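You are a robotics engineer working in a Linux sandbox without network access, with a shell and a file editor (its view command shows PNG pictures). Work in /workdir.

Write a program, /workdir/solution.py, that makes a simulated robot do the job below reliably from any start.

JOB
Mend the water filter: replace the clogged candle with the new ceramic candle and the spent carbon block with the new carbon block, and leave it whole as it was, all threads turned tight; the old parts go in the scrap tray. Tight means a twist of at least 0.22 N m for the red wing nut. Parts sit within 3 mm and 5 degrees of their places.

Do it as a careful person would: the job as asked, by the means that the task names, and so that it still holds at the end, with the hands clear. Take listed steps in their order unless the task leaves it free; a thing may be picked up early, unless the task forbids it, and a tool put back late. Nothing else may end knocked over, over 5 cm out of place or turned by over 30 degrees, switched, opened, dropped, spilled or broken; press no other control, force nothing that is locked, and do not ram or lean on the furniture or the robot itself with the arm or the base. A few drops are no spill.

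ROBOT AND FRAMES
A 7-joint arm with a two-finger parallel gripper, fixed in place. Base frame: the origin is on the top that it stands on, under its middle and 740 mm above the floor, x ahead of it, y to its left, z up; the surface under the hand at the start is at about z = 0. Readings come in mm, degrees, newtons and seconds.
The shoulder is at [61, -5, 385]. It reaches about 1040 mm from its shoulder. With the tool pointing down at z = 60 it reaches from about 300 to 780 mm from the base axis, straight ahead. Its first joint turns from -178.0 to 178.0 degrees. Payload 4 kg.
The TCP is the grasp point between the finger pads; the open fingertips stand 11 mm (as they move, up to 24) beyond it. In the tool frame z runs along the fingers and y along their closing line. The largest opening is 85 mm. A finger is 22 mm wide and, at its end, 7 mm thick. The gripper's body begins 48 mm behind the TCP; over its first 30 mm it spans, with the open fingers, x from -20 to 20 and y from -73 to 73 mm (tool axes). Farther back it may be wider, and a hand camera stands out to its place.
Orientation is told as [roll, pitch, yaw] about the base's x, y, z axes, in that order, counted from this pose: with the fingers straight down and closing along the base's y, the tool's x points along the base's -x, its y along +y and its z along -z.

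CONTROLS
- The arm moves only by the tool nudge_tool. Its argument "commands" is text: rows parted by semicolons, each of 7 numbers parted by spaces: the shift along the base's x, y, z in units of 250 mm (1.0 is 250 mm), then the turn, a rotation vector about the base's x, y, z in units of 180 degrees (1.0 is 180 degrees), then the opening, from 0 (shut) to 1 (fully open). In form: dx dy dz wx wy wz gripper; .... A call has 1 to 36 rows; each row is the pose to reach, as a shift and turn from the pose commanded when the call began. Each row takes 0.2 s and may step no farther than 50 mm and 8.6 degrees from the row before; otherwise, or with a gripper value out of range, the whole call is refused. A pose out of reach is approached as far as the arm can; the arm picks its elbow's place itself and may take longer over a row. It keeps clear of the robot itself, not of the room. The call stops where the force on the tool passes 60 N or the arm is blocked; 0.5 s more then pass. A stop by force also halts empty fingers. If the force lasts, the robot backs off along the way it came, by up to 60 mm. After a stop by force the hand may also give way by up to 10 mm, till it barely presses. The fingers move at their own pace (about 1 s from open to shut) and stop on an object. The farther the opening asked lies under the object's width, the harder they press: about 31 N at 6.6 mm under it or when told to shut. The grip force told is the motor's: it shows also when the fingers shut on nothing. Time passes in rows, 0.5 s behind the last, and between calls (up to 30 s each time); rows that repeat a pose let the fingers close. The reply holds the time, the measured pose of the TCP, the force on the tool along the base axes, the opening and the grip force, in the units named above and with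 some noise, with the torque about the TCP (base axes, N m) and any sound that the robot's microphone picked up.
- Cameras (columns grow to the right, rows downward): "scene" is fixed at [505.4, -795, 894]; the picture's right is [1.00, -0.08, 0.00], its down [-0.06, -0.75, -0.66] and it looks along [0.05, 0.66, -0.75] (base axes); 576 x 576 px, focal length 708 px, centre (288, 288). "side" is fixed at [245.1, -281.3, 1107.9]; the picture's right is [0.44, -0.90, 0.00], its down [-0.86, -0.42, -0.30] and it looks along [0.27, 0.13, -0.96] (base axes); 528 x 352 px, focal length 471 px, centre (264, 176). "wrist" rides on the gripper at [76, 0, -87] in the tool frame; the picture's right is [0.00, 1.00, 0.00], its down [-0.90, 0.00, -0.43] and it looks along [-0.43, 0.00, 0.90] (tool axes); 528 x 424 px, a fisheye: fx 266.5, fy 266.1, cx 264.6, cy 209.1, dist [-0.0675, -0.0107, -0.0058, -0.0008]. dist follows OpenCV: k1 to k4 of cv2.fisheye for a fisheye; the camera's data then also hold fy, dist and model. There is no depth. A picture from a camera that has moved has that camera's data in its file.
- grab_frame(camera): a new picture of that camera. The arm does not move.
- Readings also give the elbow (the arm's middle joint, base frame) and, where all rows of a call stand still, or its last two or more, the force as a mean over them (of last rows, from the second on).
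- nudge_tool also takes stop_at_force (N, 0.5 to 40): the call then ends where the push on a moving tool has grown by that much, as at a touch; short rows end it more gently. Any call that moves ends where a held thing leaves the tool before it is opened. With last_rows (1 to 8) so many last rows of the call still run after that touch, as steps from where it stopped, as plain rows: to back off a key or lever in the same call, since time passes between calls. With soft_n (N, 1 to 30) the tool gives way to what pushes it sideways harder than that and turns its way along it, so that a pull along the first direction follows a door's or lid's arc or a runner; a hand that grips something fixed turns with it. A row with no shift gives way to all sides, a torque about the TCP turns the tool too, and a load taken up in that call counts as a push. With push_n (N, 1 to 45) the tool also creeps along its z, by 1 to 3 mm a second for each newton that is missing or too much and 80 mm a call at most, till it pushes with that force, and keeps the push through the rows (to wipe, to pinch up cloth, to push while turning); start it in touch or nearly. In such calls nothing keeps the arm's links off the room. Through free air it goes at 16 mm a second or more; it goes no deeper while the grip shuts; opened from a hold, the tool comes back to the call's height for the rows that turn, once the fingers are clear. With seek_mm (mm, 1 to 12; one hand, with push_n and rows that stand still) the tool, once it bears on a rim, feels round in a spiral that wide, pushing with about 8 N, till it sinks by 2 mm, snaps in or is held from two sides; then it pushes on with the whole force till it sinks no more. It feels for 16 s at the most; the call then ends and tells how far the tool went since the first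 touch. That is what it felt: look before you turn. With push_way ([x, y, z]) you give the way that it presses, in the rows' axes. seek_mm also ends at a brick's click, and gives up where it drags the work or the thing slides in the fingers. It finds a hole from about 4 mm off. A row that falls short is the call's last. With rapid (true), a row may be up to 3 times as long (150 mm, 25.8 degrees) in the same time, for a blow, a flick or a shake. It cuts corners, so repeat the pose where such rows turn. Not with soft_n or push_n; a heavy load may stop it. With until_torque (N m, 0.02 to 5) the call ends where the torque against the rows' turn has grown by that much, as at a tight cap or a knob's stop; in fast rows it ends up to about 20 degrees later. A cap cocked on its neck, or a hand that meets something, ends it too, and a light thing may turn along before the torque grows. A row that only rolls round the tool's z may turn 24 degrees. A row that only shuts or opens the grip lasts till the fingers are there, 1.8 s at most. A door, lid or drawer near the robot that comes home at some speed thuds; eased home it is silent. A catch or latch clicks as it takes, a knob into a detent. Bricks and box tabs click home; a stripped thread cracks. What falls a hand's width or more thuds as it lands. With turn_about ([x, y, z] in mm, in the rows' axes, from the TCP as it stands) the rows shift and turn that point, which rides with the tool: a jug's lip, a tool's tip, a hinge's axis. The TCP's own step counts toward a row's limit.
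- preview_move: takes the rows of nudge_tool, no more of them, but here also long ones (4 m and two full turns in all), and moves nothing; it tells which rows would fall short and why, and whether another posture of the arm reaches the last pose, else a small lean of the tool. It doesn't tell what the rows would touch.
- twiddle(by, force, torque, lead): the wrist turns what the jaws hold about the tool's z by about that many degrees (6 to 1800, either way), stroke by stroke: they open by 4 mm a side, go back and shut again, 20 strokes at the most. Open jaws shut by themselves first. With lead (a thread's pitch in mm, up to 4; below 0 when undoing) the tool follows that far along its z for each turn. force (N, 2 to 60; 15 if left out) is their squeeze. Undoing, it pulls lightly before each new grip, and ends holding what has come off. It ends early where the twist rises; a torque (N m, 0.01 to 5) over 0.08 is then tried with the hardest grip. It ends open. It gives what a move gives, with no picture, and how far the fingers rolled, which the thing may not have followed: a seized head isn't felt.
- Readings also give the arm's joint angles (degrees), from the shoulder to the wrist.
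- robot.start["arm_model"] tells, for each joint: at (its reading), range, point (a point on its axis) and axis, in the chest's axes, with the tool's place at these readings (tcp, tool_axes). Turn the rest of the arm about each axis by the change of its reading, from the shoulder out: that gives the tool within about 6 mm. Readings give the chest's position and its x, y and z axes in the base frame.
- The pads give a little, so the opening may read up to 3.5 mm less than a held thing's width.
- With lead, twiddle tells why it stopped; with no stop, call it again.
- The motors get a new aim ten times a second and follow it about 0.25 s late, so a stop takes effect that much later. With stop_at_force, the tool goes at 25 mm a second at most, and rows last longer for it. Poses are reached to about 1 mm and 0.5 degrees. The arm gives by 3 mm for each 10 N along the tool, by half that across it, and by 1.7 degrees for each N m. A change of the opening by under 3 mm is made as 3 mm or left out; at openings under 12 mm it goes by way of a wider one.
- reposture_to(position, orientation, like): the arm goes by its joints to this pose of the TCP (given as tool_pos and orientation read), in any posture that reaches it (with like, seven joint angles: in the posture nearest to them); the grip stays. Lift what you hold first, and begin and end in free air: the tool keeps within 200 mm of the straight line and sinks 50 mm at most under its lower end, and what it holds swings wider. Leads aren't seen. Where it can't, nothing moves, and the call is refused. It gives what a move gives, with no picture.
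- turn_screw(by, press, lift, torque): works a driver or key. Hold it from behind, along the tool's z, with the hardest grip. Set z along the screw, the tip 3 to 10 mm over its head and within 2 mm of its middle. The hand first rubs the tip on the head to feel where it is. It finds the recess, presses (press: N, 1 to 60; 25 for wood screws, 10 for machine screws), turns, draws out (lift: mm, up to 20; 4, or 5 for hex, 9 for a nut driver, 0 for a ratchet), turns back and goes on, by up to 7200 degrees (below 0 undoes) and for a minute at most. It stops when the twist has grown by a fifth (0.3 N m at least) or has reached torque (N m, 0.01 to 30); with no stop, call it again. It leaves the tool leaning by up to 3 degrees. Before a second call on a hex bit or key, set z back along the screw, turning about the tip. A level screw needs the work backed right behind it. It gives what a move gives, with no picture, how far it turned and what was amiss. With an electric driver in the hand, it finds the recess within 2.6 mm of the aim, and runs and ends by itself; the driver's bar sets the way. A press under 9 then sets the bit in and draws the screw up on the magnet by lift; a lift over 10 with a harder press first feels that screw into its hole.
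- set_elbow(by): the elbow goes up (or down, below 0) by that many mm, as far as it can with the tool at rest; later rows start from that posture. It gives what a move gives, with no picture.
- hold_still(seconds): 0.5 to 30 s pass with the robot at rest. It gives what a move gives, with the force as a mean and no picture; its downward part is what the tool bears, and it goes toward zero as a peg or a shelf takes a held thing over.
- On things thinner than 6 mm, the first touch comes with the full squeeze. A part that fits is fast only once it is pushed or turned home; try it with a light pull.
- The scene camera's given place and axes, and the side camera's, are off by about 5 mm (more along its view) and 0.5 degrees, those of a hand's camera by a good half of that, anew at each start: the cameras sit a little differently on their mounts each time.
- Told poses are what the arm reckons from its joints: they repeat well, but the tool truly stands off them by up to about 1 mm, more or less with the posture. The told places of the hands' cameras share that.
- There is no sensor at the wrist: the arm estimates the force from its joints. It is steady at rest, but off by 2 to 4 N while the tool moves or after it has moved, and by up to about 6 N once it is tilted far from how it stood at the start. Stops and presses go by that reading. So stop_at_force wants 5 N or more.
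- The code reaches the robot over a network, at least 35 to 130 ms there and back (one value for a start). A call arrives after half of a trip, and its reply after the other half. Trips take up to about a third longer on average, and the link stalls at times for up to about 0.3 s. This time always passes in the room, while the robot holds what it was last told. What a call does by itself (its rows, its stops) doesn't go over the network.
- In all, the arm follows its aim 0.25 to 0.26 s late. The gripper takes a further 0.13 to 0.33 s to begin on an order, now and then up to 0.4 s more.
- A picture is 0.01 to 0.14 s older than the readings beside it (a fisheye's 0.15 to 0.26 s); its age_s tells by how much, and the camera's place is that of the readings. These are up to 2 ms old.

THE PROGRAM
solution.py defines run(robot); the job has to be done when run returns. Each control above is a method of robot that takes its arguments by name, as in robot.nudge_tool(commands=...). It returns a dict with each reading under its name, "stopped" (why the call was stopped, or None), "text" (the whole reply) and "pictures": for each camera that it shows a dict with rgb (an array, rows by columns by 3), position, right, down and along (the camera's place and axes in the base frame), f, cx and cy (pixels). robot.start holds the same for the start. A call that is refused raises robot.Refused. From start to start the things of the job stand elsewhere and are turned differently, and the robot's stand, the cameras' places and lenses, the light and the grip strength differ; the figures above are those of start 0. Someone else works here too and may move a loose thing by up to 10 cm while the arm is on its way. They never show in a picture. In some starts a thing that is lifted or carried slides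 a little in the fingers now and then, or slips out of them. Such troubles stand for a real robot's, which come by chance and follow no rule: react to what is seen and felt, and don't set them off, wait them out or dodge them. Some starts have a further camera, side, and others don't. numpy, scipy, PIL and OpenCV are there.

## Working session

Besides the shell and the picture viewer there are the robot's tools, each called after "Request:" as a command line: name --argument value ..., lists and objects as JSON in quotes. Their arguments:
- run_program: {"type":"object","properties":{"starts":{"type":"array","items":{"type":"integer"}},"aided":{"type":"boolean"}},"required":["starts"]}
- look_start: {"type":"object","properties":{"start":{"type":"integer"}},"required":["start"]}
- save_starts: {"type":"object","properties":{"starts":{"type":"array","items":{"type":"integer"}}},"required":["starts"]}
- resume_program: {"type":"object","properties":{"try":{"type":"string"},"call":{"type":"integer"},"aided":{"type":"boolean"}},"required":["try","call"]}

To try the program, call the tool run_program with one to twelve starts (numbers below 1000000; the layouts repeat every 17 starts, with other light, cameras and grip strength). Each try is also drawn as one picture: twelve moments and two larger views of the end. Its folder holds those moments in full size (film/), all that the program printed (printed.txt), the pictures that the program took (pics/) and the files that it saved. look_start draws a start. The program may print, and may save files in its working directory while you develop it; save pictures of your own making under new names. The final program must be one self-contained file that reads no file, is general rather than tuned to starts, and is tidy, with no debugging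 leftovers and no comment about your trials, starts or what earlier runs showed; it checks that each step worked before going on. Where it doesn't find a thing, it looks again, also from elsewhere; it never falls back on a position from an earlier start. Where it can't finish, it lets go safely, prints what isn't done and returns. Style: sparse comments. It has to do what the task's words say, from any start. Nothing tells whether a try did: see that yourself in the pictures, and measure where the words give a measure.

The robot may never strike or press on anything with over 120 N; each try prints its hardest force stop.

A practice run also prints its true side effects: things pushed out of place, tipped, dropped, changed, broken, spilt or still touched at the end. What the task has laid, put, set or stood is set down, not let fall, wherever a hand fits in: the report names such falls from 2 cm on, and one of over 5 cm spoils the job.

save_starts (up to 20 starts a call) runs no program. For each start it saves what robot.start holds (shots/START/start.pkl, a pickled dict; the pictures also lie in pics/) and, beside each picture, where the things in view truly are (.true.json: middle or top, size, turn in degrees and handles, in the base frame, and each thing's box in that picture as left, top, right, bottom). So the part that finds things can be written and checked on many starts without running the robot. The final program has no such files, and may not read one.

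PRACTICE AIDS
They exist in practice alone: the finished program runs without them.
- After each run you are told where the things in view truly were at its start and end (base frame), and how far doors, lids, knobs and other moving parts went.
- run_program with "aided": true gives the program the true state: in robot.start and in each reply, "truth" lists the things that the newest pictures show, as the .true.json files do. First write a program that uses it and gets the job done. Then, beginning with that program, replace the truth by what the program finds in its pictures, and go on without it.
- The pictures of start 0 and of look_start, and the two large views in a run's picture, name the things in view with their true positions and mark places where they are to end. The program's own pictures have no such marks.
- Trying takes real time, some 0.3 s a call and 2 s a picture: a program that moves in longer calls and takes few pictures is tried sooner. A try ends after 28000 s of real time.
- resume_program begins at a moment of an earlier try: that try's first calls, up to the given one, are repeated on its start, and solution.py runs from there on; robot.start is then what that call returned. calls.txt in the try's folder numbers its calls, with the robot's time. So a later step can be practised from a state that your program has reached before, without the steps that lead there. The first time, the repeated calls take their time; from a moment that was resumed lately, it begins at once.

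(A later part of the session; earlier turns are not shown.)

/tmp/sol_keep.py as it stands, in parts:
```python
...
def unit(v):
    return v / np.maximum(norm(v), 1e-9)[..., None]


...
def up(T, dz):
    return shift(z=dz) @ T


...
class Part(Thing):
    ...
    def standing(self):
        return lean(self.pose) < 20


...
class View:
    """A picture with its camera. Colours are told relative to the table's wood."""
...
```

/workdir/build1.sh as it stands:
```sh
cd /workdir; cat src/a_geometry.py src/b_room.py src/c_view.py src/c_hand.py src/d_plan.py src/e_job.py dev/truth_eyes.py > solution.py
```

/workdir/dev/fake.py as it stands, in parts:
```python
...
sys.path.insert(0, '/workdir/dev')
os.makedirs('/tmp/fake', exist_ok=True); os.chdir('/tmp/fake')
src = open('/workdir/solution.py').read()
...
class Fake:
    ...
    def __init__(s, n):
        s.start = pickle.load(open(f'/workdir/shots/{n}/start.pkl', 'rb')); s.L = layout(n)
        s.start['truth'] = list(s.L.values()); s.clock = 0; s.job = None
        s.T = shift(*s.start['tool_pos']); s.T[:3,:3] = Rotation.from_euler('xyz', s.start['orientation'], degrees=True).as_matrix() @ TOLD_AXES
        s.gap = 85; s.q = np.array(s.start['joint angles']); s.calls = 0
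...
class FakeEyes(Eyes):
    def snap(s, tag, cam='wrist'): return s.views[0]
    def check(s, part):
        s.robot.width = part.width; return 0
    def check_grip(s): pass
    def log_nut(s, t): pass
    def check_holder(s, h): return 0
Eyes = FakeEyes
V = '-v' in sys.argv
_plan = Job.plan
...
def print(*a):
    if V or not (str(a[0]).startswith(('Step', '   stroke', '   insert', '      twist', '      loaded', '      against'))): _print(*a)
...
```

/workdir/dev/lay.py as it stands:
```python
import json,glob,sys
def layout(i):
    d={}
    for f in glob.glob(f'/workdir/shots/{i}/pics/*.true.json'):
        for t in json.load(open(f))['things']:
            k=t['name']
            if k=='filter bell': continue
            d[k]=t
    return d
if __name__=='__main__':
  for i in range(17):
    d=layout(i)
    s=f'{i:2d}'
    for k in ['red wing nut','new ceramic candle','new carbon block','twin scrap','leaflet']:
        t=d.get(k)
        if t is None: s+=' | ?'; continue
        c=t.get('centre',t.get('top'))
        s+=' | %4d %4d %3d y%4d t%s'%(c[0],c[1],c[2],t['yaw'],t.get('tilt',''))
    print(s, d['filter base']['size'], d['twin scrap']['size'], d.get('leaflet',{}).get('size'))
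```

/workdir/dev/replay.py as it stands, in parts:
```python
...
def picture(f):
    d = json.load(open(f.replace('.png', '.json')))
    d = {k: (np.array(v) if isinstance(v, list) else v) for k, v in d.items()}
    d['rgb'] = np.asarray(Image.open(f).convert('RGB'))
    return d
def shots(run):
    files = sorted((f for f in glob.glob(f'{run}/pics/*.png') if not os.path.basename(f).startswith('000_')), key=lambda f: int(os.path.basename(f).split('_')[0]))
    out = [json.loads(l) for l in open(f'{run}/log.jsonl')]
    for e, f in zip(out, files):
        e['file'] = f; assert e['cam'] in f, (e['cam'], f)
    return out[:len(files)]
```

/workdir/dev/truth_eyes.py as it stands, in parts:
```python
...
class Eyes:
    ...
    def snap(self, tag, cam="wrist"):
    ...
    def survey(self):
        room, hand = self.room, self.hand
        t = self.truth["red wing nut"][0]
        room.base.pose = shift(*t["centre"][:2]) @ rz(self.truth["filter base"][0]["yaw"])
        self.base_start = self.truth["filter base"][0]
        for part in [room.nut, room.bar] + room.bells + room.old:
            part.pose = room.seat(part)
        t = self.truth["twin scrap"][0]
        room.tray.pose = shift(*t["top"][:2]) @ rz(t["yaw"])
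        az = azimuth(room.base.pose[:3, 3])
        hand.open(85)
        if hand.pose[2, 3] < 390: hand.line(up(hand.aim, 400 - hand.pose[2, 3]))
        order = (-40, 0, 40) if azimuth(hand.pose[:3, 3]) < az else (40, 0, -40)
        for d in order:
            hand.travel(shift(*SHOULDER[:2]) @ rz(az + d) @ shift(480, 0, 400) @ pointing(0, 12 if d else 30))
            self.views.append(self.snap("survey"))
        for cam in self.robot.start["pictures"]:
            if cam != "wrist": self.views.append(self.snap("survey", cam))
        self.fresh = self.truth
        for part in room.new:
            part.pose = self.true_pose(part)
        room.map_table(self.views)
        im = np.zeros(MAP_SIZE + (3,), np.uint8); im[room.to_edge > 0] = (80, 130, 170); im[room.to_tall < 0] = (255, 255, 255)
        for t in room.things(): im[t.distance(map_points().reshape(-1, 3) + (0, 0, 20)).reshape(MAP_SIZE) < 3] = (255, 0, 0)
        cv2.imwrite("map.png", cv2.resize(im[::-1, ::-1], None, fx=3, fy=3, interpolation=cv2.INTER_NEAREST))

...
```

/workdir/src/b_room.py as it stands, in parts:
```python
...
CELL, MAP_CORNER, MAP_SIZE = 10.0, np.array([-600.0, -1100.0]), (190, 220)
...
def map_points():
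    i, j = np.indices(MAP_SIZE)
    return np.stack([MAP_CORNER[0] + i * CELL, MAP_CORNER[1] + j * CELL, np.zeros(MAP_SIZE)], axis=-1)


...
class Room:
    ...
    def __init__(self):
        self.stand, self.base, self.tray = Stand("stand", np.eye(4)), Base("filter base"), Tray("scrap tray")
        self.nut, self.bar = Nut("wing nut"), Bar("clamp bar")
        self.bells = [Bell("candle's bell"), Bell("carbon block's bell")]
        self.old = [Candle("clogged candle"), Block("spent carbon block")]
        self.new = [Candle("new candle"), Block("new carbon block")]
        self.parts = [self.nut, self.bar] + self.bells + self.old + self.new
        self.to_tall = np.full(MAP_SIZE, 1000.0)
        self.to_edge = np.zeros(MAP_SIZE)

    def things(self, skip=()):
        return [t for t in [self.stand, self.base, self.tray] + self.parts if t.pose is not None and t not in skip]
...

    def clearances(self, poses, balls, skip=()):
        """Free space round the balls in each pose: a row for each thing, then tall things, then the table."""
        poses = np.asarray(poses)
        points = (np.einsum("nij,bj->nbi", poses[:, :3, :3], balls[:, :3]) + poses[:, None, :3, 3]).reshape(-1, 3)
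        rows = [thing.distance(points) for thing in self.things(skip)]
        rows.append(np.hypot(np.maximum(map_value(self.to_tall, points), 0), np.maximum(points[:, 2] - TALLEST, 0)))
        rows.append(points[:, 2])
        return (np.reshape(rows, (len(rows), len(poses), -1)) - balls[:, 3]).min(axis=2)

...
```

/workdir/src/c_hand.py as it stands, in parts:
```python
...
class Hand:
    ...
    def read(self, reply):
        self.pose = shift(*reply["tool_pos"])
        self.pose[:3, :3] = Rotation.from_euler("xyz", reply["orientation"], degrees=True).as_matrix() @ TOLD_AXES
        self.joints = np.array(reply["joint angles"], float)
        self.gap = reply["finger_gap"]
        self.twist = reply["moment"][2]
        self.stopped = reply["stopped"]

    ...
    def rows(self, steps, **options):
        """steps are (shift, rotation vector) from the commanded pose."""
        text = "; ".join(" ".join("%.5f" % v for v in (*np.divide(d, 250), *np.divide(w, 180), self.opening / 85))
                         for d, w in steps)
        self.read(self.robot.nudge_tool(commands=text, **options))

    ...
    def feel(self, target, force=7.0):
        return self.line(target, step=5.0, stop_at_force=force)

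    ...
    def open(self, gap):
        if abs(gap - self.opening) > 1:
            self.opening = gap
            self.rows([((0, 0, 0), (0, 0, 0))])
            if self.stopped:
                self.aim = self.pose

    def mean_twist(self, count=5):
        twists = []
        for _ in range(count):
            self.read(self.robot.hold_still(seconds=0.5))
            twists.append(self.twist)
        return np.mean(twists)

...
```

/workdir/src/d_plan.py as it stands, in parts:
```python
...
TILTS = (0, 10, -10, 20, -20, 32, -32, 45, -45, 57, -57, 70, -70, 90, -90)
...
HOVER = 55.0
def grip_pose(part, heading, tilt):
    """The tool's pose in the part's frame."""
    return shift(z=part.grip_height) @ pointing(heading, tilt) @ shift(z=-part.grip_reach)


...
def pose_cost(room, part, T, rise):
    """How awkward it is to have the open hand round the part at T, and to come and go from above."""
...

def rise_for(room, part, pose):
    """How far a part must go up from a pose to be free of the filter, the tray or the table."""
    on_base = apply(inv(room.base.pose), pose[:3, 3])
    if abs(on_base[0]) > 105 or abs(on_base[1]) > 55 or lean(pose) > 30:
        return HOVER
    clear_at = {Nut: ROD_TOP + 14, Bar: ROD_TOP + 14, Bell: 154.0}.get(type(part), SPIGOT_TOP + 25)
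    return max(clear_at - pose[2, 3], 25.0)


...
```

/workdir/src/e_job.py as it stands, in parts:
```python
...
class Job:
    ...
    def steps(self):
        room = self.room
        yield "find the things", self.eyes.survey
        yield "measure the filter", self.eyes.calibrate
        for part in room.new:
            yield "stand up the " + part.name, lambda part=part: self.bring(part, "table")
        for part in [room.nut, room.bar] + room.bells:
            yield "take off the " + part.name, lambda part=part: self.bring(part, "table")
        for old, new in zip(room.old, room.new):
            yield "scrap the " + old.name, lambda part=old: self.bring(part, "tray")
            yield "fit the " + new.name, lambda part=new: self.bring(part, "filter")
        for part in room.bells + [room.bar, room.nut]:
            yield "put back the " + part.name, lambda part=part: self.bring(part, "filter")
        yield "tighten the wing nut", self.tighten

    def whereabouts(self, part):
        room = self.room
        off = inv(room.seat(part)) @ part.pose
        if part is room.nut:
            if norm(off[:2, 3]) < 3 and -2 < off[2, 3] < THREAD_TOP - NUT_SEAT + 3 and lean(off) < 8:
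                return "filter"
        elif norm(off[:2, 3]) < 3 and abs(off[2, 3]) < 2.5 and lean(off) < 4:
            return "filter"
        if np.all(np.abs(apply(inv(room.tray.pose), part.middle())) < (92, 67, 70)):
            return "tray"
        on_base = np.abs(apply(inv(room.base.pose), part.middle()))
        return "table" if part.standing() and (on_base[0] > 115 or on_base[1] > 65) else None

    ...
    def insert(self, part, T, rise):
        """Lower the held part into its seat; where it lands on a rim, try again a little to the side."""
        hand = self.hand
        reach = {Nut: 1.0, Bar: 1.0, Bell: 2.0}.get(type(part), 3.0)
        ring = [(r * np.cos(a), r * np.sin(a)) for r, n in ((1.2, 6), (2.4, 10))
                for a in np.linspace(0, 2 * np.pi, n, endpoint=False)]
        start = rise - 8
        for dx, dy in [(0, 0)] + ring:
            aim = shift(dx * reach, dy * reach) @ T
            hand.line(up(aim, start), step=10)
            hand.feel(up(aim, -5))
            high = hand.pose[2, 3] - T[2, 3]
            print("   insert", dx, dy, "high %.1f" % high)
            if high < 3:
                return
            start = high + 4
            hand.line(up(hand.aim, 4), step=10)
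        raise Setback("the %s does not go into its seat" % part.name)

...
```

```bash
cd /workdir; python3 - <<'EOF'
p='src/b_room.py'; s=open(p).read()
s=s.replace('''        self.to_edge = np.zeros(MAP_SIZE)
''','''        self.to_edge = np.zeros(MAP_SIZE)
        self.wall = np.array([0.0, 0.0, 1000.0])
''')
s=s.replace('''
    def clearances(self, poses''','''        if tall.any():
            self.find_wall(points[table > 0, :2], np.median(points[tall > 0, :2], axis=0))

    def find_wall(self, table, leaflet):
        """The table's long side behind the leaflet is taken for a wall: a line a x + b y + c = 0."""
        corners = cv2.boxPoints(cv2.minAreaRect(table.astype(np.float32))).astype(float)
        across = unit(min(corners[1] - corners[0], corners[2] - corners[1], key=norm))
        inward = across * np.sign(across @ (corners.mean(axis=0) - leaflet))
        self.wall = np.append(inward, -max((corners @ inward).min(), leaflet @ inward - 300) - 25)

    def clearances(self, poses''')
s=s.replace('''        rows.append(points[:, 2])
''','''        rows += [points[:, :2] @ self.wall[:2] + self.wall[2], points[:, 2]]
''')
s=s.replace('a row for each thing, then tall things, then the table."""','a row for each thing, tall things, the wall and the table."""')
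open(p,'w').write(s)
p='src/e_job.py'; s=open(p).read()
s=s.replace('''            hand.feel(up(aim, -5))
            high''','''            hand.feel(up(aim, -5))
            if part is self.room.bar and 3 < hand.pose[2, 3] - T[2, 3] < 12:
                hand.feel(up(aim, -7), 16)
            high''')
open(p,'w').write(s)
p='src/c_hand.py'; s=open(p).read()
s=s.replace("def mean_twist(self, count=5)","def mean_twist(self, count=8)")
open(p,'w').write(s)
p='dev/truth_eyes.py'; s=open(p).read()
s=s.replace('''        cv2.imwrite("map.png"''','''        im[np.abs(map_points()[..., :2] @ room.wall[:2] + room.wall[2]) < 6] = (0, 0, 255); print("wall", room.wall.round(2))
        cv2.imwrite("map.png"''')
open(p,'w').write(s)
p='dev/fake.py'; s=open(p).read()
s=s.replace("os.makedirs('/tmp/fake', exist_ok=True); os.chdir('/tmp/fake')","os.makedirs('/tmp/fake%d' % os.getpid(), exist_ok=True); os.chdir('/tmp/fake%d' % os.getpid())")
s=s.replace("    def snap(s, tag, cam='wrist'): return s.views[0]","""    def snap(s, tag, cam='wrist'):
        import glob, replay
        if tag == 'survey':
            if not hasattr(s, 'left'):
                runs = sorted(glob.glob(f'/workdir/runs/01[79]_start*')); runs = [r for r in runs if int(r.split('start')[1]) % 17 == s.robot.n % 17]
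                s.left = [e for e in replay.shots(runs[-1]) if e['tag'] == 'survey'] if runs else []
            if s.left: return View(replay.picture(s.left.pop(0)['file']))
        return s.views[0]""")
s=s.replace("s.L = layout(n)","s.L = layout(n); s.n = n")
open(p,'w').write(s)
EOF
sh build1.sh; python3 dev/fake.py 10 7 2>&1 | cut -c1-150 | head -50
```

```text
== layout 10
wall [  0.71   0.71 264.91]
   clamp bar            -> table  grip at [ 692. -236.  183.] lean   0 j7  -59 | goal [620.  40.   0.] lean 0 | clear 21 / 45
   candle's bell        -> table  grip at [ 703. -292.  136.] lean   0 j7  -10 | goal [ 340. -240.    0.] lean 0 | clear 20 / 72
   carbon block's bell  -> table  grip at [ 681. -180.  136.] lean   0 j7  -33 | goal [ 500. -140.    0.] lean 0 | clear 21 / 37
   clogged candle       -> tray   grip at [ 703. -292.  114.] lean   0 j7   95 | goal [407. -11.   4.] lean 0 | clear 22 / 37
   new candle           -> table  grip at [ 782. -567.   84.] lean  45 j7  -14 | goal [ 580. -300.    0.] lean 0 | clear 39 / 16
      swing [ 580. -300.  139.] [  -9.   61.    0.   76.   53.   62. -130.]
   new candle           -> filter grip at [ 580. -300.   83.] lean   0 j7   -0 | goal [ 703. -292.   30.] lean 0 | clear 45 / 22
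   spent carbon block   -> tray   grip at [ 681. -180.  116.] lean   0 j7  -33 | goal [343.  53.   4.] lean 0 | clear 23 / 28
      swing [343.  53. 145.] [ 11.  28.   0. 135.  -0.  17. -11.]
   new carbon block     -> table  grip at [ 893. -419.   86.] lean  45 j7   14 | goal [ 580. -300.    0.] lean 0 | clear 70 / 16
      swing [ 580. -300.  311.] [  -9.   46.    0.   71.   47.   75. -114.]
      swing [ 580. -300.  141.] [  -9.   61.    0.   76.   52.   62. -130.]
   new carbon block     -> filter grip at [ 580. -300.   86.] lean   0 j7   -0 | goal [ 681. -180.   30.] lean 0 | clear 41 / 23
   candle's bell        -> filter grip at [ 340. -240.  106.] lean   0 j7   -4 | goal [ 703. -292.   30.] lean 0 | clear 72 / 20
   carbon block's bell  -> filter grip at [ 500. -140.  106.] lean   0 j7  -27 | goal [ 681. -180.   30.] lean 0 | clear 36 / 21
   clamp bar            -> filter grip at [620.  40.  26.] lean   0 j7  -49 | goal [ 692. -236.  157.] lean 0 | clear 45 / 21
   wing nut             -> filter grip at [ 500. -240.   26.] lean   0 j7   -1 | goal [ 692. -236.  169.] lean 0 | clear 71 / 9
The filter is mended.
   sim 703 s, cpu 19 s
== layout 7
wall [ -0.71  -0.71 675.04]
   new candle           -> table  grip at [ 219. -109.   26.] lean  45 j7    1 | goal [ 420. -480.    0.] lean 0 | clear 39 / 98
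      swing [ 416. -484.  139.] [-73.  72.   0.  49. -39.  85. 130.]
   clamp bar            -> table  grip at [ 279. -280.  183.] lean   0 j7   36 | goal [720. -20.   0.] lean 0 | clear 21 / 75
   candle's bell        -> table  grip at [ 224. -264.  136.] lean   0 j7   12 | goal [ 360. -160.    0.] lean 0 | clear 21 / 30
   carbon block's bell  -> table  grip at [ 334. -296.  136.] lean  10 j7   22 | goal [ 520. -200.    0.] lean 0 | clear 21 / 43
   clogged candle       -> tray   grip at [ 224. -264.  114.] lean   0 j7   12 | goal [ 583. -343.    4.] lean 0 | clear 22 / 46
   new candle           -> filter grip at [ 420. -480.   83.] lean   0 j7   -7 | goal [ 224. -264.   30.] lean 0 | clear 101 / 22
   spent carbon block   -> tray   grip at [ 334. -296.  116.] lean   0 j7 -119 | goal [ 647. -407.    4.] lean 0 | clear 23 / 28
   new carbon block     -> filter grip at [ 454. -105.   86.] lean   0 j7    4 | goal [ 334. -296.   30.] lean 0 | clear 36 / 23
   candle's bell        -> filter grip at [ 360. -160.  106.] lean   0 j7   13 | goal [ 224. -264.   30.] lean 0 | clear 30 / 21
   carbon block's bell  -> filter grip at [ 520. -200.  106.] lean   0 j7    8 | goal [ 334. -296.   30.] lean 0 | clear 37 / 18
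   clamp bar            -> filter grip at [720. -20.  26.] lean   0 j7    2 | goal [ 279. -280.  157.] lean 0 | clear 75 / 21
   wing nut             -> filter grip at [ 640. -120.   26.] lean   0 j7   -3 | goal [ 279. -280.  169.] lean 0 | clear 81 / 9
The filter is mended.
   sim 654 s, cpu 19 s
```

```bash
cd /workdir; python3 - <<'EOF'
p='src/e_job.py'; s=open(p).read()
s=s.replace('''yield "stand up the " + part.name''','''yield "set out the " + part.name''')
s=s.replace('''        return "table" if part.standing() and (on_base[0] > 115 or on_base[1] > 65) else None''','''        beside = on_base[0] > 115 or on_base[1] > 65
        return "table" if beside and part.standing() and (part not in room.new or handy(room, part)) else None''')
open(p,'w').write(s)
p='src/d_plan.py'; s=open(p).read()
s=s.replace('''def rise_for(''','''def handy(room, part):
    """Whether the part can be taken nearly from above."""
    grips = (part.pose @ grip_pose(part, heading, tilt) for tilt in TILTS[:5] for heading in part.headings)
    return any(pose_cost(room, part, T, HOVER) < 40 for T in grips)


def rise_for(''')
open(p,'w').write(s)
EOF
sh build1.sh; (python3 dev/fake.py 10 13 > /tmp/f1.txt 2>&1 &); python3 dev/fake.py 1 6 12 2>&1 | grep -E "==|new .*table|swing|mended|Stop" | cut -c1-150; sleep 3;  grep -E "==|new .*table|swing|mended|Stop" /tmp/f1.txt | cut -c1-150
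```

```text
== layout 1
      swing [460. -20.  81.] [ -3.  44.   0. 116.   0.  20.   3.]
      swing [ 290. -121.  169.] [-28.  22.   0. 139.   0.  19.  23.]
      swing [ 290. -121.  159.] [ -5.  28.   0. 139.  48.  26.  29.]
      swing [460. -20.  81.] [ -3.  44.   0. 116.   0.  20.   3.]
The filter is mended.
== layout 6
      swing [296. 157. 139.] [ 34.  29.   0. 136.   0.  15.  -1.]
The filter is mended.
== layout 12
      swing [ 393. -126.  159.] [ -4.  31.   0. 129.  50.  26.  51.]
The filter is mended.
== layout 10
   new candle           -> table  grip at [ 782. -567.   84.] lean  45 j7  132 | goal [ 500. -240.    0.] lean 0 | clear 50 / 54
   new carbon block     -> table  grip at [ 893. -419.   86.] lean  45 j7   14 | goal [680.  40.   0.] lean 0 | clear 49 / 44
      swing [680.  40. 141.] [-14.  76.   0.  37. -38.  92. 127.]
      swing [343.  53. 145.] [ 11.  28.   0. 135.  -0.  17. -11.]
The filter is mended.
== layout 13
   new candle           -> table  grip at [154.  56.  84.] lean  32 j7    8 | goal [ 320. -260.    0.] lean 0 | clear 19 / 96
      swing [306. 103. 141.] [  23.   28.    0.  139.   -0.   13. -116.]
The filter is mended.
```

Request:
run_program --starts '[20,21,22,23,25,26,27,28,29,30,32,33]' --aided true

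```text
start 20: the program ran to its end; ended at 771 s after 537 calls; force stops 0; side effects: none; picture: runs/019_start20/film.png
truly, at the start (base frame, mm): filter base middle [621.0, -186.0, 94.0], turned -36.0 degrees; new ceramic candle middle [442.0, -192.0, 55.0], turned 84.0 degrees; filter bell middle [564.0, -153.0, 98.0], turned -36.0 degrees; new carbon block middle [432.0, 121.0, 54.0], turned -74.0 degrees; filter bell middle [657.0, -220.0, 98.0], turned -36.0 degrees; clamp bar middle [610.0, -187.0, 163.0], turned -36.0 degrees; red wing nut middle [610.0, -187.0, 178.0], turned -36.0 degrees; clogged candle middle [564.0, -153.0, 85.0], turned -36.0 degrees; spent carbon block middle [657.0, -220.0, 84.0], turned -36.0 degrees; twin scrap top [792.0, -410.0, 4.0], turned -45.0 degrees; leaflet middle [589.0, 225.0, 133.0], turned -35.0 degrees
truly, at the end (base frame, mm): filter base middle [621.0, -187.0, 94.0], turned -36.0 degrees; new ceramic candle middle [564.0, -153.0, 85.0], turned 98.0 degrees; filter bell middle [564.0, -153.0, 98.0], turned -36.0 degrees; new carbon block middle [657.0, -220.0, 84.0], turned 23.0 degrees; filter bell middle [656.0, -221.0, 97.0], turned -36.0 degrees; clamp bar middle [611.0, -187.0, 163.0], turned -36.0 degrees; red wing nut middle [610.0, -187.0, 178.0], turned 60.0 degrees; clogged candle middle [750.0, -368.0, 59.0], turned -60.0 degrees; spent carbon block middle [806.0, -462.0, 58.0], turned -135.0 degrees; twin scrap top [792.0, -410.0, 4.0], turned -45.0 degrees; scrap tray middle [792.0, -410.0, 18.0], turned -45.0 degrees; leaflet middle [589.0, 225.0, 133.0], turned -35.0 degrees
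.]
      nut 0 twist 0.04 gap 52.4 heading -109 [(-109.0, [171.0, 189.0])]
   stroke 10.405433517902475 gap 16.4 twist 0.05 [ 610.  -186.2  195.6] [  7.  57.  56.  75. -47.  72. -59.]
      nut 0 twist 0.01 gap 52.4 heading -109 [(71.0, [170.0, 188.0])]
      twist -0.07 gap 16.4
      twist -0.05 gap 16.4
      twist -0.10 gap 16.4
      twist -0.05 gap 16.4
      twist -0.05 gap 16.4
      twist -0.08 gap 16.4
      twist -0.07 gap 16.4
      twist -0.15 gap 16.4
      twist -0.08 gap 16.4
      twist -0.14 gap 16.4
      twist -0.04 gap 16.4
      twist -0.07 gap 16.4
      twist -0.07 gap 16.4
      twist -0.08 gap 16.4
      twist -0.07 gap 16.4
      twist -0.17 gap 16.4
      twist -0.04 gap 16.4
      twist -0.02 gap 16.4
   stroke 11.405433517902475 gap 16.4 twist 0.13 [ 610.4 -185.7  195.2] [ -38.   54.  -40.   72.   35.   65. -113.]
      nut 0 twist 0.11 gap 52.4 heading -109 [(-108.0, [169.0, 187.0])]
      twist -0.09 gap 16.4
      twist -0.04 gap 16.4
      twist -0.13 gap 16.4
      twist -0.17 gap 16.4
      twist -0.11 gap 16.4
      twist -0.18 gap 16.4
      twist -0.17 gap 16.4
      twist -0.20 gap 16.4
      twist -0.06 gap 16.4
      twist -0.09 gap 16.4
      twist 0.10 gap 16.4
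      twist 0.15 gap 16.4
      twist -0.06 gap 15.5
      twist 0.07 gap 15.2
      twist 0.19 gap 15.2
      twist 0.33 gap 15.2
      nut 0 twist 0.31 gap 15.2 heading -89 [(117.0, [169.0, 187.0])]
      loaded 0.15
      twist 0.39 gap 15.2
      nut 0 twist 0.18 gap 15.2 heading -98 [(107.0, [169.0, 187.0])]
      loaded 0.03
      twist 0.58 gap 15.5
      nut 0 twist 0.43 gap 15.2 heading -108 [(98.0, [169.0, 187.0])]
      loaded 0.23
   stroke 12.405433517902475 gap 15.2 twist 0.43 [ 610.4 -186.8  196.4] [ -39.   55.  -43.   72.   38.   66. -114.]
      nut 0 twist -0.04 gap 52.4 heading -109 [(98.0, [169.0, 187.0])]
      twist 0.36 gap 16.1
      nut 0 twist 0.11 gap 15.5 heading 62 [(89.0, [169.0, 187.0])]
      loaded 0.07
      twist 0.53 gap 16.1
      nut 0 twist 0.32 gap 15.5 heading 52 [(80.0, [169.0, 187.0])]
      loaded 0.25
      twist 0.78 gap 16.1
      nut 0 twist 0.24 gap 15.5 heading 42 [(70.0, [169.0, 187.0])]
      loaded 0.23
      twist 1.23 gap 16.4
      nut 0 twist 0.64 gap 15.5 heading 32 [(60.0, [169.0, 187.0])]
      loaded 0.51
      against open 0.67
   check wing nut moved 7.0 [610.0, -187.0, 178.0] 60.0 0 t=770 real 1159
   check wing nut moved 0.0 [610.0, -187.0, 178.0] 60.0 0 t=771 real 1161
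The filter is mended.

start 21: the program ran to its end; ended at 723 s after 514 calls; force stops 0; side effects: none; picture: runs/019_start21/film.png
truly, at the start (base frame, mm): filter base middle [494.0, -206.0, 94.0], turned -67.0 degrees; new ceramic candle middle [596.0, 40.0, 55.0], turned 23.0 degrees; filter bell middle [463.0, -148.0, 98.0], turned -67.0 degrees; new carbon block middle [379.0, -27.0, 54.0], turned 76.0 degrees; filter bell middle [508.0, -253.0, 98.0], turned -67.0 degrees; clamp bar middle [485.0, -200.0, 163.0], turned -67.0 degrees; red wing nut middle [485.0, -200.0, 178.0], turned -67.0 degrees; clogged candle middle [463.0, -148.0, 85.0], turned -67.0 degrees; spent carbon block middle [508.0, -253.0, 84.0], turned -67.0 degrees; twin scrap top [757.0, -375.0, 4.0], turned -45.0 degrees
truly, at the end (base frame, mm): filter base middle [494.0, -206.0, 94.0], turned -67.0 degrees; new ceramic candle middle [463.0, -148.0, 85.0], turned 13.0 degrees; filter bell middle [463.0, -148.0, 98.0], turned -64.0 degrees; new carbon block middle [507.0, -252.0, 84.0], turned 53.0 degrees; filter bell middle [507.0, -253.0, 97.0], turned -67.0 degrees; clamp bar middle [485.0, -201.0, 163.0], turned -67.0 degrees; red wing nut middle [485.0, -200.0, 178.0], turned -146.0 degrees; clogged candle middle [725.0, -343.0, 59.0], turned -75.0 degrees; spent carbon block middle [748.0, -406.0, 58.0], turned 60.0 degrees; twin scrap top [757.0, -375.0, 4.0], turned -45.0 degrees; scrap tray middle [757.0, -375.0, 18.0], turned -45.0 degrees
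   twist 0.14 gap 16.5
      twist 0.01 gap 16.5
      twist 0.05 gap 16.5
      twist 0.09 gap 16.5
      twist 0.15 gap 16.5
      twist 0.08 gap 16.5
      twist 0.06 gap 16.5
      twist -0.14 gap 16.5
   stroke 10.26778215758671 gap 16.5 twist -0.11 [ 484.9 -200.4  196.1] [-28.  36.  -4.  99.   3.  45. -92.]
      nut 0 twist -0.08 gap 52.4 heading -115 [(-112.0, [170.0, 188.0])]
      twist 0.04 gap 16.5
      twist 0.14 gap 16.5
      twist -0.12 gap 16.5
      twist 0.03 gap 16.5
      twist -0.00 gap 16.5
      twist -0.02 gap 16.5
      twist 0.08 gap 16.5
      twist 0.10 gap 16.5
      twist 0.05 gap 16.5
      twist 0.10 gap 16.5
      twist -0.03 gap 16.5
      twist -0.02 gap 16.5
      twist -0.08 gap 16.5
      twist -0.07 gap 16.5
      twist 0.04 gap 16.5
      twist -0.05 gap 16.5
      twist -0.02 gap 16.5
      twist -0.07 gap 16.5
   stroke 11.26778215758671 gap 16.5 twist 0.01 [ 485.1 -200.3  196.1] [ -47.   41.  -34.   98.   28.   50. -114.]
      nut 0 twist 0.01 gap 52.1 heading -115 [(69.0, [169.0, 187.0])]
      twist 0.04 gap 16.5
      twist 0.12 gap 16.5
      twist -0.03 gap 16.5
      twist 0.05 gap 16.5
      twist 0.09 gap 16.5
      twist 0.12 gap 16.5
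      twist -0.03 gap 16.5
      twist 0.12 gap 16.5
      twist 0.08 gap 16.5
      twist 0.15 gap 16.5
      twist 0.00 gap 16.5
      twist 0.07 gap 16.5
      twist 0.12 gap 16.5
      twist -0.03 gap 15.7
      twist 0.03 gap 14.8
      twist 0.00 gap 14.8
      twist 0.25 gap 15.1
      twist 0.44 gap 15.1
      nut 0 twist 0.24 gap 15.1 heading -115 [(-90.0, [169.0, 187.0])]
      loaded 0.23
   stroke 12.26778215758671 gap 15.1 twist 0.24 [ 485.1 -200.1  197.1] [ -48.   42.  -36.   98.   30.   51. -116.]
      nut 0 twist 0.17 gap 52.1 heading -115 [(-90.0, [169.0, 187.0])]
      twist 0.27 gap 15.1
      twist 0.42 gap 15.7
      nut 0 twist 0.4 gap 15.1 heading 45 [(-108.0, [169.0, 187.0])]
      loaded 0.24
      twist 0.27 gap 15.7
      twist 0.74 gap 16.0
      nut 0 twist 0.47 gap 15.7 heading 26 [(-127.0, [169.0, 187.0])]
      loaded 0.33
      twist 0.73 gap 16.5
      nut 0 twist 0.4 gap 15.7 heading 16 [(-136.0, [169.0, 187.0])]
      loaded 0.40
      twist 1.02 gap 16.8
      nut 0 twist 0.54 gap 15.7 heading 6 [(-146.0, [169.0, 187.0])]
      loaded 0.46
      against open 0.67
   check wing nut moved 7.0 [485.0, -200.0, 178.0] -146.0 0 t=721 real 1085
   check wing nut moved 0.0 [485.0, -200.0, 178.0] -146.0 0 t=722 real 1087
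The filter is mended.

start 22: the program ran to its end; ended at 715 s after 457 calls; force stops 0; side effects: twin nut is still touched; picture: runs/019_start22/film.png
truly, at the start (base frame, mm): filter base middle [608.0, -118.0, 94.0], turned -21.0 degrees; new ceramic candle middle [534.0, 108.0, 55.0], turned 123.0 degrees; filter bell middle [544.0, -100.0, 98.0], turned -21.0 degrees; new carbon block middle [382.0, -127.0, 54.0], turned 156.0 degrees; filter bell middle [650.0, -142.0, 98.0], turned -21.0 degrees; clamp bar middle [597.0, -121.0, 163.0], turned -21.0 degrees; red wing nut middle [597.0, -121.0, 178.0], turned -21.0 degrees; clogged candle middle [544.0, -100.0, 85.0], turned -21.0 degrees; spent carbon block middle [650.0, -142.0, 84.0], turned -21.0 degrees; twin scrap top [757.0, -375.0, 4.0], turned -45.0 degrees
truly, at the end (base frame, mm): filter base middle [590.0, -139.0, 94.0], turned -51.0 degrees; new ceramic candle middle [544.0, -93.0, 85.0], turned 118.0 degrees; filter bell middle [543.0, -93.0, 98.0], turned -51.0 degrees; new carbon block middle [616.0, -181.0, 84.0], turned 177.0 degrees; filter bell middle [615.0, -181.0, 97.0], turned -51.0 degrees; clamp bar middle [580.0, -137.0, 163.0], turned -51.0 degrees; red wing nut middle [580.0, -137.0, 178.0], turned -175.0 degrees; clogged candle middle [725.0, -344.0, 59.0], turned -45.0 degrees; spent carbon block middle [790.0, -407.0, 58.0], turned 104.0 degrees; twin scrap top [757.0, -375.0, 4.0], turned -45.0 degrees; scrap tray middle [757.0, -375.0, 18.0], turned -45.0 degrees; leaflet middle [673.0, 217.0, 133.0], turned -35.0 degrees
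 597.2 -119.9  199.3] [ 19.  57.  64.  82. -52.  73. -53.]
      nut 0 twist -0.12 gap 52.3 heading -103 [(-99.0, [174.0, 192.0])]
   stroke 5.452776152590205 gap 16.8 twist 0.01 [ 597.4 -119.6  198.3] [ 19.  57.  64.  83. -53.  72. -52.]
      nut 0 twist 0.17 gap 52.3 heading -103 [(82.0, [173.0, 191.0])]
   stroke 6.452776152590205 gap 16.8 twist -0.14 [ 597.6 -119.5  197.9] [ 19.  58.  64.  83. -53.  72. -52.]
      nut 0 twist -0.01 gap 52.3 heading -103 [(-97.0, [172.0, 190.0])]
   stroke 7.452776152590205 gap 16.4 twist -0.05 [ 597.3 -119.6  197.4] [ 19.  58.  64.  82. -53.  73. -52.]
      nut 0 twist 0.0 gap 52.3 heading -102 [(85.0, [172.0, 190.0])]
   stroke 8.452776152590205 gap 16.4 twist 0.03 [ 597.3 -119.5  197.1] [ 19.  58.  64.  83. -53.  72. -52.]
      nut 0 twist -0.11 gap 51.9 heading -103 [(-91.0, [171.0, 189.0])]
   stroke 9.452776152590205 gap 15.6 twist 0.15 [ 597.  -121.   196.3] [ 19.  58.  64.  83. -53.  72. -52.]
      nut 0 twist 0.04 gap 52.6 heading -103 [(99.0, [171.0, 189.0])]
   stroke 10.452776152590205 gap 15.6 twist 0.03 [ 597.3 -119.5  195.2] [ 19.  58.  64.  83. -53.  72. -53.]
      nut 0 twist 0.11 gap 52.6 heading -103 [(-81.0, [170.0, 188.0])]
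   stroke 11.452776152590205 gap 15.6 twist 0.06 [ 597.4 -119.1  194.6] [ 19.  58.  64.  83. -53.  72. -52.]
      nut 0 twist 0.11 gap 52.6 heading -103 [(100.0, [169.0, 187.0])]
   stroke 12.452776152590205 gap 16.8 twist 0.57 [ 597.2 -119.9  194.5] [ 19.  58.  64.  83. -53.  72. -51.]
      nut 0 twist 0.31 gap 52.3 heading -103 [(-72.0, [169.0, 187.0])]
   stroke 13.452776152590205 gap 14.0 twist 0.15 [ 595.8 -128.9  198.9] [ 18.  58.  64.  82. -53.  72. -52.]
      nut 0 twist 0.27 gap 51.1 heading -104 [(174.0, [169.0, 187.0])]
   stroke 14.452776152590205 gap 0.0 twist -0.14 [ 595.2 -132.1  196.6] [ 18.  58.  64.  83. -53.  72. -52.]
      nut 0 twist -0.03 gap 53.4 heading -104 [(172.0, [169.0, 187.0])]
   stroke 15.452776152590205 gap 0.0 twist -0.06 [ 592.3 -131.8  193.7] [ 17.  58.  64.  82. -52.  73. -52.]
      nut 0 twist -0.07 gap 53.4 heading -103 [(176.0, [169.0, 187.0])]
      twist 0.26 gap 26.9
      twist 0.23 gap 25.7
      twist -0.02 gap 23.0
      twist -0.09 gap 19.5
      twist -0.03 gap 13.7
      twist 0.06 gap 5.5
      twist 0.22 gap 3.9
      twist 0.69 gap 4.7
      nut 0 twist 0.4 gap 4.7 heading -2 [(-175.0, [169.0, 187.0])]
      loaded 0.70
      against open 0.25
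Stopped: the fingers missed the wing nut. Not done: tighten the wing nut.

start 23: the program ran to its end; ended at 745 s after 528 calls; force stops 0; side effects: none; picture: runs/019_start23/film.png
truly, at the start (base frame, mm): filter base middle [408.0, -102.0, 94.0], turned -48.0 degrees; new ceramic candle middle [296.0, 157.0, 55.0], turned 168.0 degrees; filter bell middle [359.0, -58.0, 98.0], turned -48.0 degrees; new carbon block middle [244.0, 44.0, 54.0], turned -165.0 degrees; filter bell middle [435.0, -143.0, 98.0], turned -48.0 degrees; clamp bar middle [397.0, -100.0, 163.0], turned -48.0 degrees; red wing nut middle [397.0, -100.0, 178.0], turned -48.0 degrees; clogged candle middle [359.0, -58.0, 85.0], turned -48.0 degrees; spent carbon block middle [435.0, -143.0, 84.0], turned -48.0 degrees; twin scrap top [651.0, -269.0, 4.0], turned -45.0 degrees
truly, at the end (base frame, mm): filter base middle [407.0, -102.0, 94.0], turned -48.0 degrees; new ceramic candle middle [359.0, -58.0, 85.0], turned 117.0 degrees; filter bell middle [359.0, -58.0, 98.0], turned -48.0 degrees; new carbon block middle [435.0, -143.0, 84.0], turned 177.0 degrees; filter bell middle [435.0, -142.0, 97.0], turned -51.0 degrees; clamp bar middle [397.0, -100.0, 163.0], turned -48.0 degrees; red wing nut middle [397.0, -100.0, 178.0], turned -127.0 degrees; clogged candle middle [619.0, -237.0, 59.0], turned -60.0 degrees; spent carbon block middle [683.0, -301.0, 58.0], turned -61.0 degrees; twin scrap top [651.0, -269.0, 4.0], turned -45.0 degrees; scrap tray middle [651.0, -269.0, 18.0], turned -45.0 degrees
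 16.4
      twist 0.02 gap 16.4
      twist -0.01 gap 16.4
      twist -0.09 gap 16.4
      twist -0.04 gap 16.4
      twist 0.04 gap 16.4
   stroke 10.324601968793973 gap 16.4 twist 0.07 [ 397.  -100.3  196.4] [ -48.   32.  -43.  120.   34.   40. -124.]
      nut 0 twist 0.03 gap 52.1 heading -107 [(-100.0, [170.0, 188.0])]
      twist -0.02 gap 16.1
      twist 0.08 gap 16.1
      twist 0.01 gap 16.1
      twist 0.11 gap 16.1
      twist 0.02 gap 16.1
      twist 0.01 gap 16.1
      twist 0.06 gap 16.1
      twist -0.08 gap 16.1
      twist -0.00 gap 16.1
      twist 0.01 gap 16.1
      twist 0.03 gap 16.1
      twist 0.06 gap 16.1
      twist -0.03 gap 16.1
      twist 0.05 gap 16.1
      twist -0.01 gap 16.1
      twist -0.00 gap 16.1
      twist 0.13 gap 16.1
      twist 0.04 gap 16.1
   stroke 11.324601968793973 gap 16.1 twist 0.0 [ 397.  -100.4  196.4] [ -57.   40.  -59.  120.   47.   48. -138.]
      nut 0 twist -0.02 gap 52.1 heading -106 [(81.0, [169.0, 187.0])]
      twist -0.03 gap 16.1
      twist -0.01 gap 16.1
      twist 0.04 gap 16.1
      twist -0.02 gap 16.1
      twist -0.10 gap 16.1
      twist -0.05 gap 16.1
      twist 0.02 gap 16.1
      twist 0.05 gap 16.1
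      twist 0.01 gap 16.1
      twist 0.04 gap 16.1
      twist 0.02 gap 16.1
      twist 0.12 gap 16.1
      twist 0.00 gap 16.1
      twist 0.07 gap 15.0
      twist 0.13 gap 14.7
      twist 0.19 gap 15.0
      twist 0.19 gap 15.0
      twist 0.47 gap 15.0
      nut 0 twist 0.1 gap 15.0 heading -106 [(-80.0, [169.0, 187.0])]
      loaded 0.25
   stroke 12.324601968793973 gap 15.0 twist 0.1 [ 397.  -100.1  196.6] [ -58.   41.  -62.  120.   49.   50. -139.]
      nut 0 twist 0.07 gap 52.5 heading -106 [(-80.0, [169.0, 187.0])]
      twist 0.44 gap 15.7
      nut 0 twist 0.24 gap 15.0 heading 64 [(-89.0, [169.0, 187.0])]
      loaded 0.10
      twist 0.63 gap 15.7
      nut 0 twist 0.45 gap 15.7 heading 54 [(-99.0, [169.0, 187.0])]
      loaded 0.25
      twist 0.70 gap 16.1
      nut 0 twist 0.21 gap 15.7 heading 44 [(-108.0, [169.0, 187.0])]
      loaded 0.33
      twist 0.81 gap 16.4
      nut 0 twist 0.52 gap 15.7 heading 34 [(-118.0, [169.0, 187.0])]
      loaded 0.37
      twist 0.90 gap 16.8
      nut 0 twist 0.65 gap 15.7 heading 24 [(-127.0, [169.0, 187.0])]
      loaded 0.50
      against open 0.67
   check wing nut moved 7.0 [397.0, -100.0, 178.0] -127.0 0 t=743 real 1137
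   check wing nut moved 0.0 [397.0, -100.0, 178.0] -127.0 0 t=745 real 1139
The filter is mended.

start 25: the program ran to its end; ended at 759 s after 492 calls; force stops 0; side effects: none; picture: runs/019_start25/film.png
truly, at the start (base frame, mm): filter base middle [430.0, -263.0, 94.0], turned -59.0 degrees; new ceramic candle middle [349.0, -36.0, 55.0], turned 96.0 degrees; filter bell middle [390.0, -210.0, 98.0], turned -59.0 degrees; new carbon block middle [284.0, 46.0, 54.0], turned -4.0 degrees; filter bell middle [449.0, -307.0, 98.0], turned -59.0 degrees; clamp bar middle [420.0, -259.0, 163.0], turned -59.0 degrees; red wing nut middle [420.0, -259.0, 178.0], turned -59.0 degrees; clogged candle middle [390.0, -210.0, 85.0], turned -59.0 degrees; spent carbon block middle [449.0, -307.0, 84.0], turned -59.0 degrees; twin scrap top [686.0, -445.0, 4.0], turned -45.0 degrees; leaflet middle [499.0, 168.0, 133.0], turned -55.0 degrees
truly, at the end (base frame, mm): filter base middle [418.0, -272.0, 94.0], turned -138.0 degrees; new ceramic candle middle [462.0, -223.0, 85.0], turned 11.0 degrees; filter bell middle [463.0, -224.0, 98.0], turned -138.0 degrees; new carbon block middle [378.0, -300.0, 84.0], turned -91.0 degrees; filter bell middle [377.0, -300.0, 97.0], turned -138.0 degrees; clamp bar middle [420.0, -262.0, 163.0], turned -138.0 degrees; red wing nut middle [420.0, -262.0, 178.0], turned 54.0 degrees; clogged candle middle [644.0, -402.0, 59.0], turned -56.0 degrees; spent carbon block middle [697.0, -456.0, 58.0], turned 60.0 degrees; twin scrap top [686.0, -446.0, 4.0], turned -45.0 degrees; scrap tray middle [686.0, -446.0, 18.0], turned -45.0 degrees
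0.17 gap 52.4 heading -126 [(54.0, [173.0, 191.0])]
   stroke 6.369624140759503 gap 16.5 twist -0.03 [ 419.9 -258.3  198.5] [ -2.  41.  52. 106. -40.  53. -53.]
      nut 0 twist -0.03 gap 52.1 heading -126 [(-127.0, [172.0, 190.0])]
   stroke 7.369624140759503 gap 16.5 twist -0.09 [ 419.8 -258.4  197.6] [ -3.  41.  52. 106. -40.  53. -53.]
      nut 0 twist -0.13 gap 52.1 heading -126 [(53.0, [172.0, 190.0])]
   stroke 8.369624140759502 gap 16.5 twist 0.07 [ 419.6 -258.4  196.9] [ -2.  42.  52. 106. -41.  53. -53.]
      nut 0 twist -0.03 gap 52.1 heading -126 [(-127.0, [171.0, 189.0])]
   stroke 9.369624140759502 gap 16.5 twist 0.09 [ 419.1 -259.2  195.9] [ -2.  42.  52. 106. -41.  53. -53.]
      nut 0 twist -0.02 gap 52.4 heading -126 [(53.0, [171.0, 189.0])]
   stroke 10.369624140759502 gap 16.5 twist 0.02 [ 419.8 -258.5  196.1] [ -2.  42.  52. 106. -41.  53. -53.]
      nut 0 twist 0.05 gap 52.1 heading -127 [(-128.0, [170.0, 188.0])]
   stroke 11.369624140759502 gap 16.5 twist -0.03 [ 419.9 -258.3  195.2] [ -3.  42.  52. 106. -41.  53. -53.]
      nut 0 twist -0.02 gap 52.1 heading -126 [(52.0, [169.0, 187.0])]
   stroke 12.369624140759502 gap 15.7 twist 0.73 [ 419.3 -259.5  195.6] [ -3.  42.  52. 106. -41.  54. -51.]
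      nut 0 twist 0.18 gap 52.4 heading -125 [(-98.0, [169.0, 187.0])]
   stroke 13.369624140759502 gap 25.9 twist 1.43 [ 420.5 -257.7  194.2] [ -2.  42.  52. 106. -41.  53. -50.]
      nut 0 twist 0.08 gap 52.9 heading -126 [(102.0, [169.0, 187.0])]
   stroke 14.369624140759502 gap 20.5 twist 0.89 [ 420.8 -256.8  194.3] [ -2.  42.  52. 106. -41.  54. -50.]
      nut 0 twist -0.08 gap 52.1 heading -126 [(-87.0, [169.0, 187.0])]
   stroke 15.369624140759502 gap 20.8 twist 1.09 [ 421.1 -256.9  195.4] [ -2.  42.  52. 106. -41.  53. -50.]
      nut 0 twist 0.04 gap 52.4 heading -126 [(94.0, [169.0, 187.0])]
      twist 0.46 gap 21.3
      nut 0 twist 1.09 gap 19.7 heading 46 [(82.0, [169.0, 187.0])]
      loaded 0.04
      twist 0.27 gap 21.3
      nut 0 twist 0.97 gap 19.7 heading 36 [(72.0, [169.0, 187.0])]
      loaded -0.11
      twist 0.31 gap 21.3
      nut 0 twist 1.07 gap 19.7 heading 26 [(62.0, [169.0, 187.0])]
      loaded -0.05
      twist 0.08 gap 21.3
      nut 0 twist 1.16 gap 20.5 heading 16 [(54.0, [169.0, 187.0])]
      loaded 0.15
      against open 1.45
   check wing nut moved 7.6 [420.0, -262.0, 178.0] 54.0 0 t=757 real 1104
   check wing nut moved 0.0 [420.0, -262.0, 178.0] 54.0 0 t=759 real 1105
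The filter is mended.

start 26: the program ran to its end; ended at 409 s after 250 calls; force stops 0; side effects: none; picture: runs/019_start26/film.png
truly, at the start (base frame, mm): filter base middle [602.0, -131.0, 94.0], turned -42.0 degrees; new ceramic candle middle [464.0, 34.0, 55.0], turned -78.0 degrees; filter bell middle [550.0, -91.0, 98.0], turned -42.0 degrees; new carbon block middle [269.0, 73.0, 54.0], turned -68.0 degrees; filter bell middle [634.0, -168.0, 98.0], turned -42.0 degrees; clamp bar middle [592.0, -130.0, 163.0], turned -42.0 degrees; red wing nut middle [592.0, -130.0, 178.0], turned -42.0 degrees; clogged candle middle [550.0, -91.0, 85.0], turned -42.0 degrees; spent carbon block middle [634.0, -168.0, 84.0], turned -42.0 degrees; twin scrap top [757.0, -375.0, 4.0], turned -45.0 degrees
truly, at the end (base frame, mm): filter base middle [601.0, -123.0, 94.0], turned -38.0 degrees; new ceramic candle middle [464.0, 34.0, 55.0], turned -78.0 degrees; filter bell middle [546.0, -88.0, 98.0], turned -38.0 degrees; new carbon block middle [269.0, 73.0, 54.0], turned -68.0 degrees; filter bell middle [635.0, -157.0, 98.0], turned -38.0 degrees; clamp bar middle [591.0, -122.0, 163.0], turned -38.0 degrees; red wing nut middle [590.0, -122.0, 185.0], turned 73.0 degrees; clogged candle middle [546.0, -88.0, 85.0], turned -38.0 degrees; spent carbon block middle [635.0, -157.0, 84.0], turned -37.0 degrees; twin scrap top [757.0, -375.0, 4.0], turned -45.0 degrees; scrap tray middle [757.0, -375.0, 18.0], turned -45.0 degrees
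l [{'name': 'filter bell', 'centre': [546.0, -88.0, 98.0], 'size': [60.0, 58.0, 135.0], 'yaw': -37.0, 'tilt': 0, 'foot_top_z': [30.0, 165.0]}, {'name': 'filter bell', 'centre': [636.0, -157.0, 98.0], 'size': [60.0, 58.0, 135.0], 'yaw': -38.0, 'tilt': 0, 'foot_top_z': [30.0, 165.0]}]
   ALSO MOVED clogged candle [{'name': 'clogged candle', 'centre': [546.0, -88.0, 85.0], 'size': [42.0, 40.0, 110.0], 'yaw': -38.0, 'tilt': 0, 'foot_top_z': [30.0, 140.0]}]
   ALSO MOVED spent carbon block [{'name': 'spent carbon block', 'centre': [636.0, -156.0, 84.0], 'size': [42.0, 40.0, 107.0], 'yaw': -37.0, 'tilt': 0, 'foot_top_z': [30.0, 137.0]}]
   check wing nut moved 0.0 [591.0, -122.0, 185.0] 71.0 0 t=395 real 554
   check wing nut moved 0.0 [591.0, -122.0, 185.0] 71.0 0 t=398 real 557
Setback: the wing nut slipped out.
   check wing nut moved 26.0 [590.0, -122.0, 185.0] 73.0 0 t=407 real 566
   check wing nut moved 0.0 [590.0, -122.0, 185.0] 73.0 0 t=408 real 568
   ALSO MOVED clamp bar [{'name': 'clamp bar', 'centre': [591.0, -122.0, 163.0], 'size': [152.0, 26.0, 12.0], 'yaw': -38.0, 'tilt': 0, 'foot_top_z': [157.0, 169.0]}]
   ALSO MOVED candle's bell [{'name': 'filter bell', 'centre': [546.0, -88.0, 98.0], 'size': [60.0, 58.0, 135.0], 'yaw': -38.0, 'tilt': 0, 'foot_top_z': [30.0, 165.0]}, {'name': 'filter bell', 'centre': [635.0, -157.0, 98.0], 'size': [60.0, 58.0, 135.0], 'yaw': -38.0, 'tilt': 0, 'foot_top_z': [30.0, 165.0]}]
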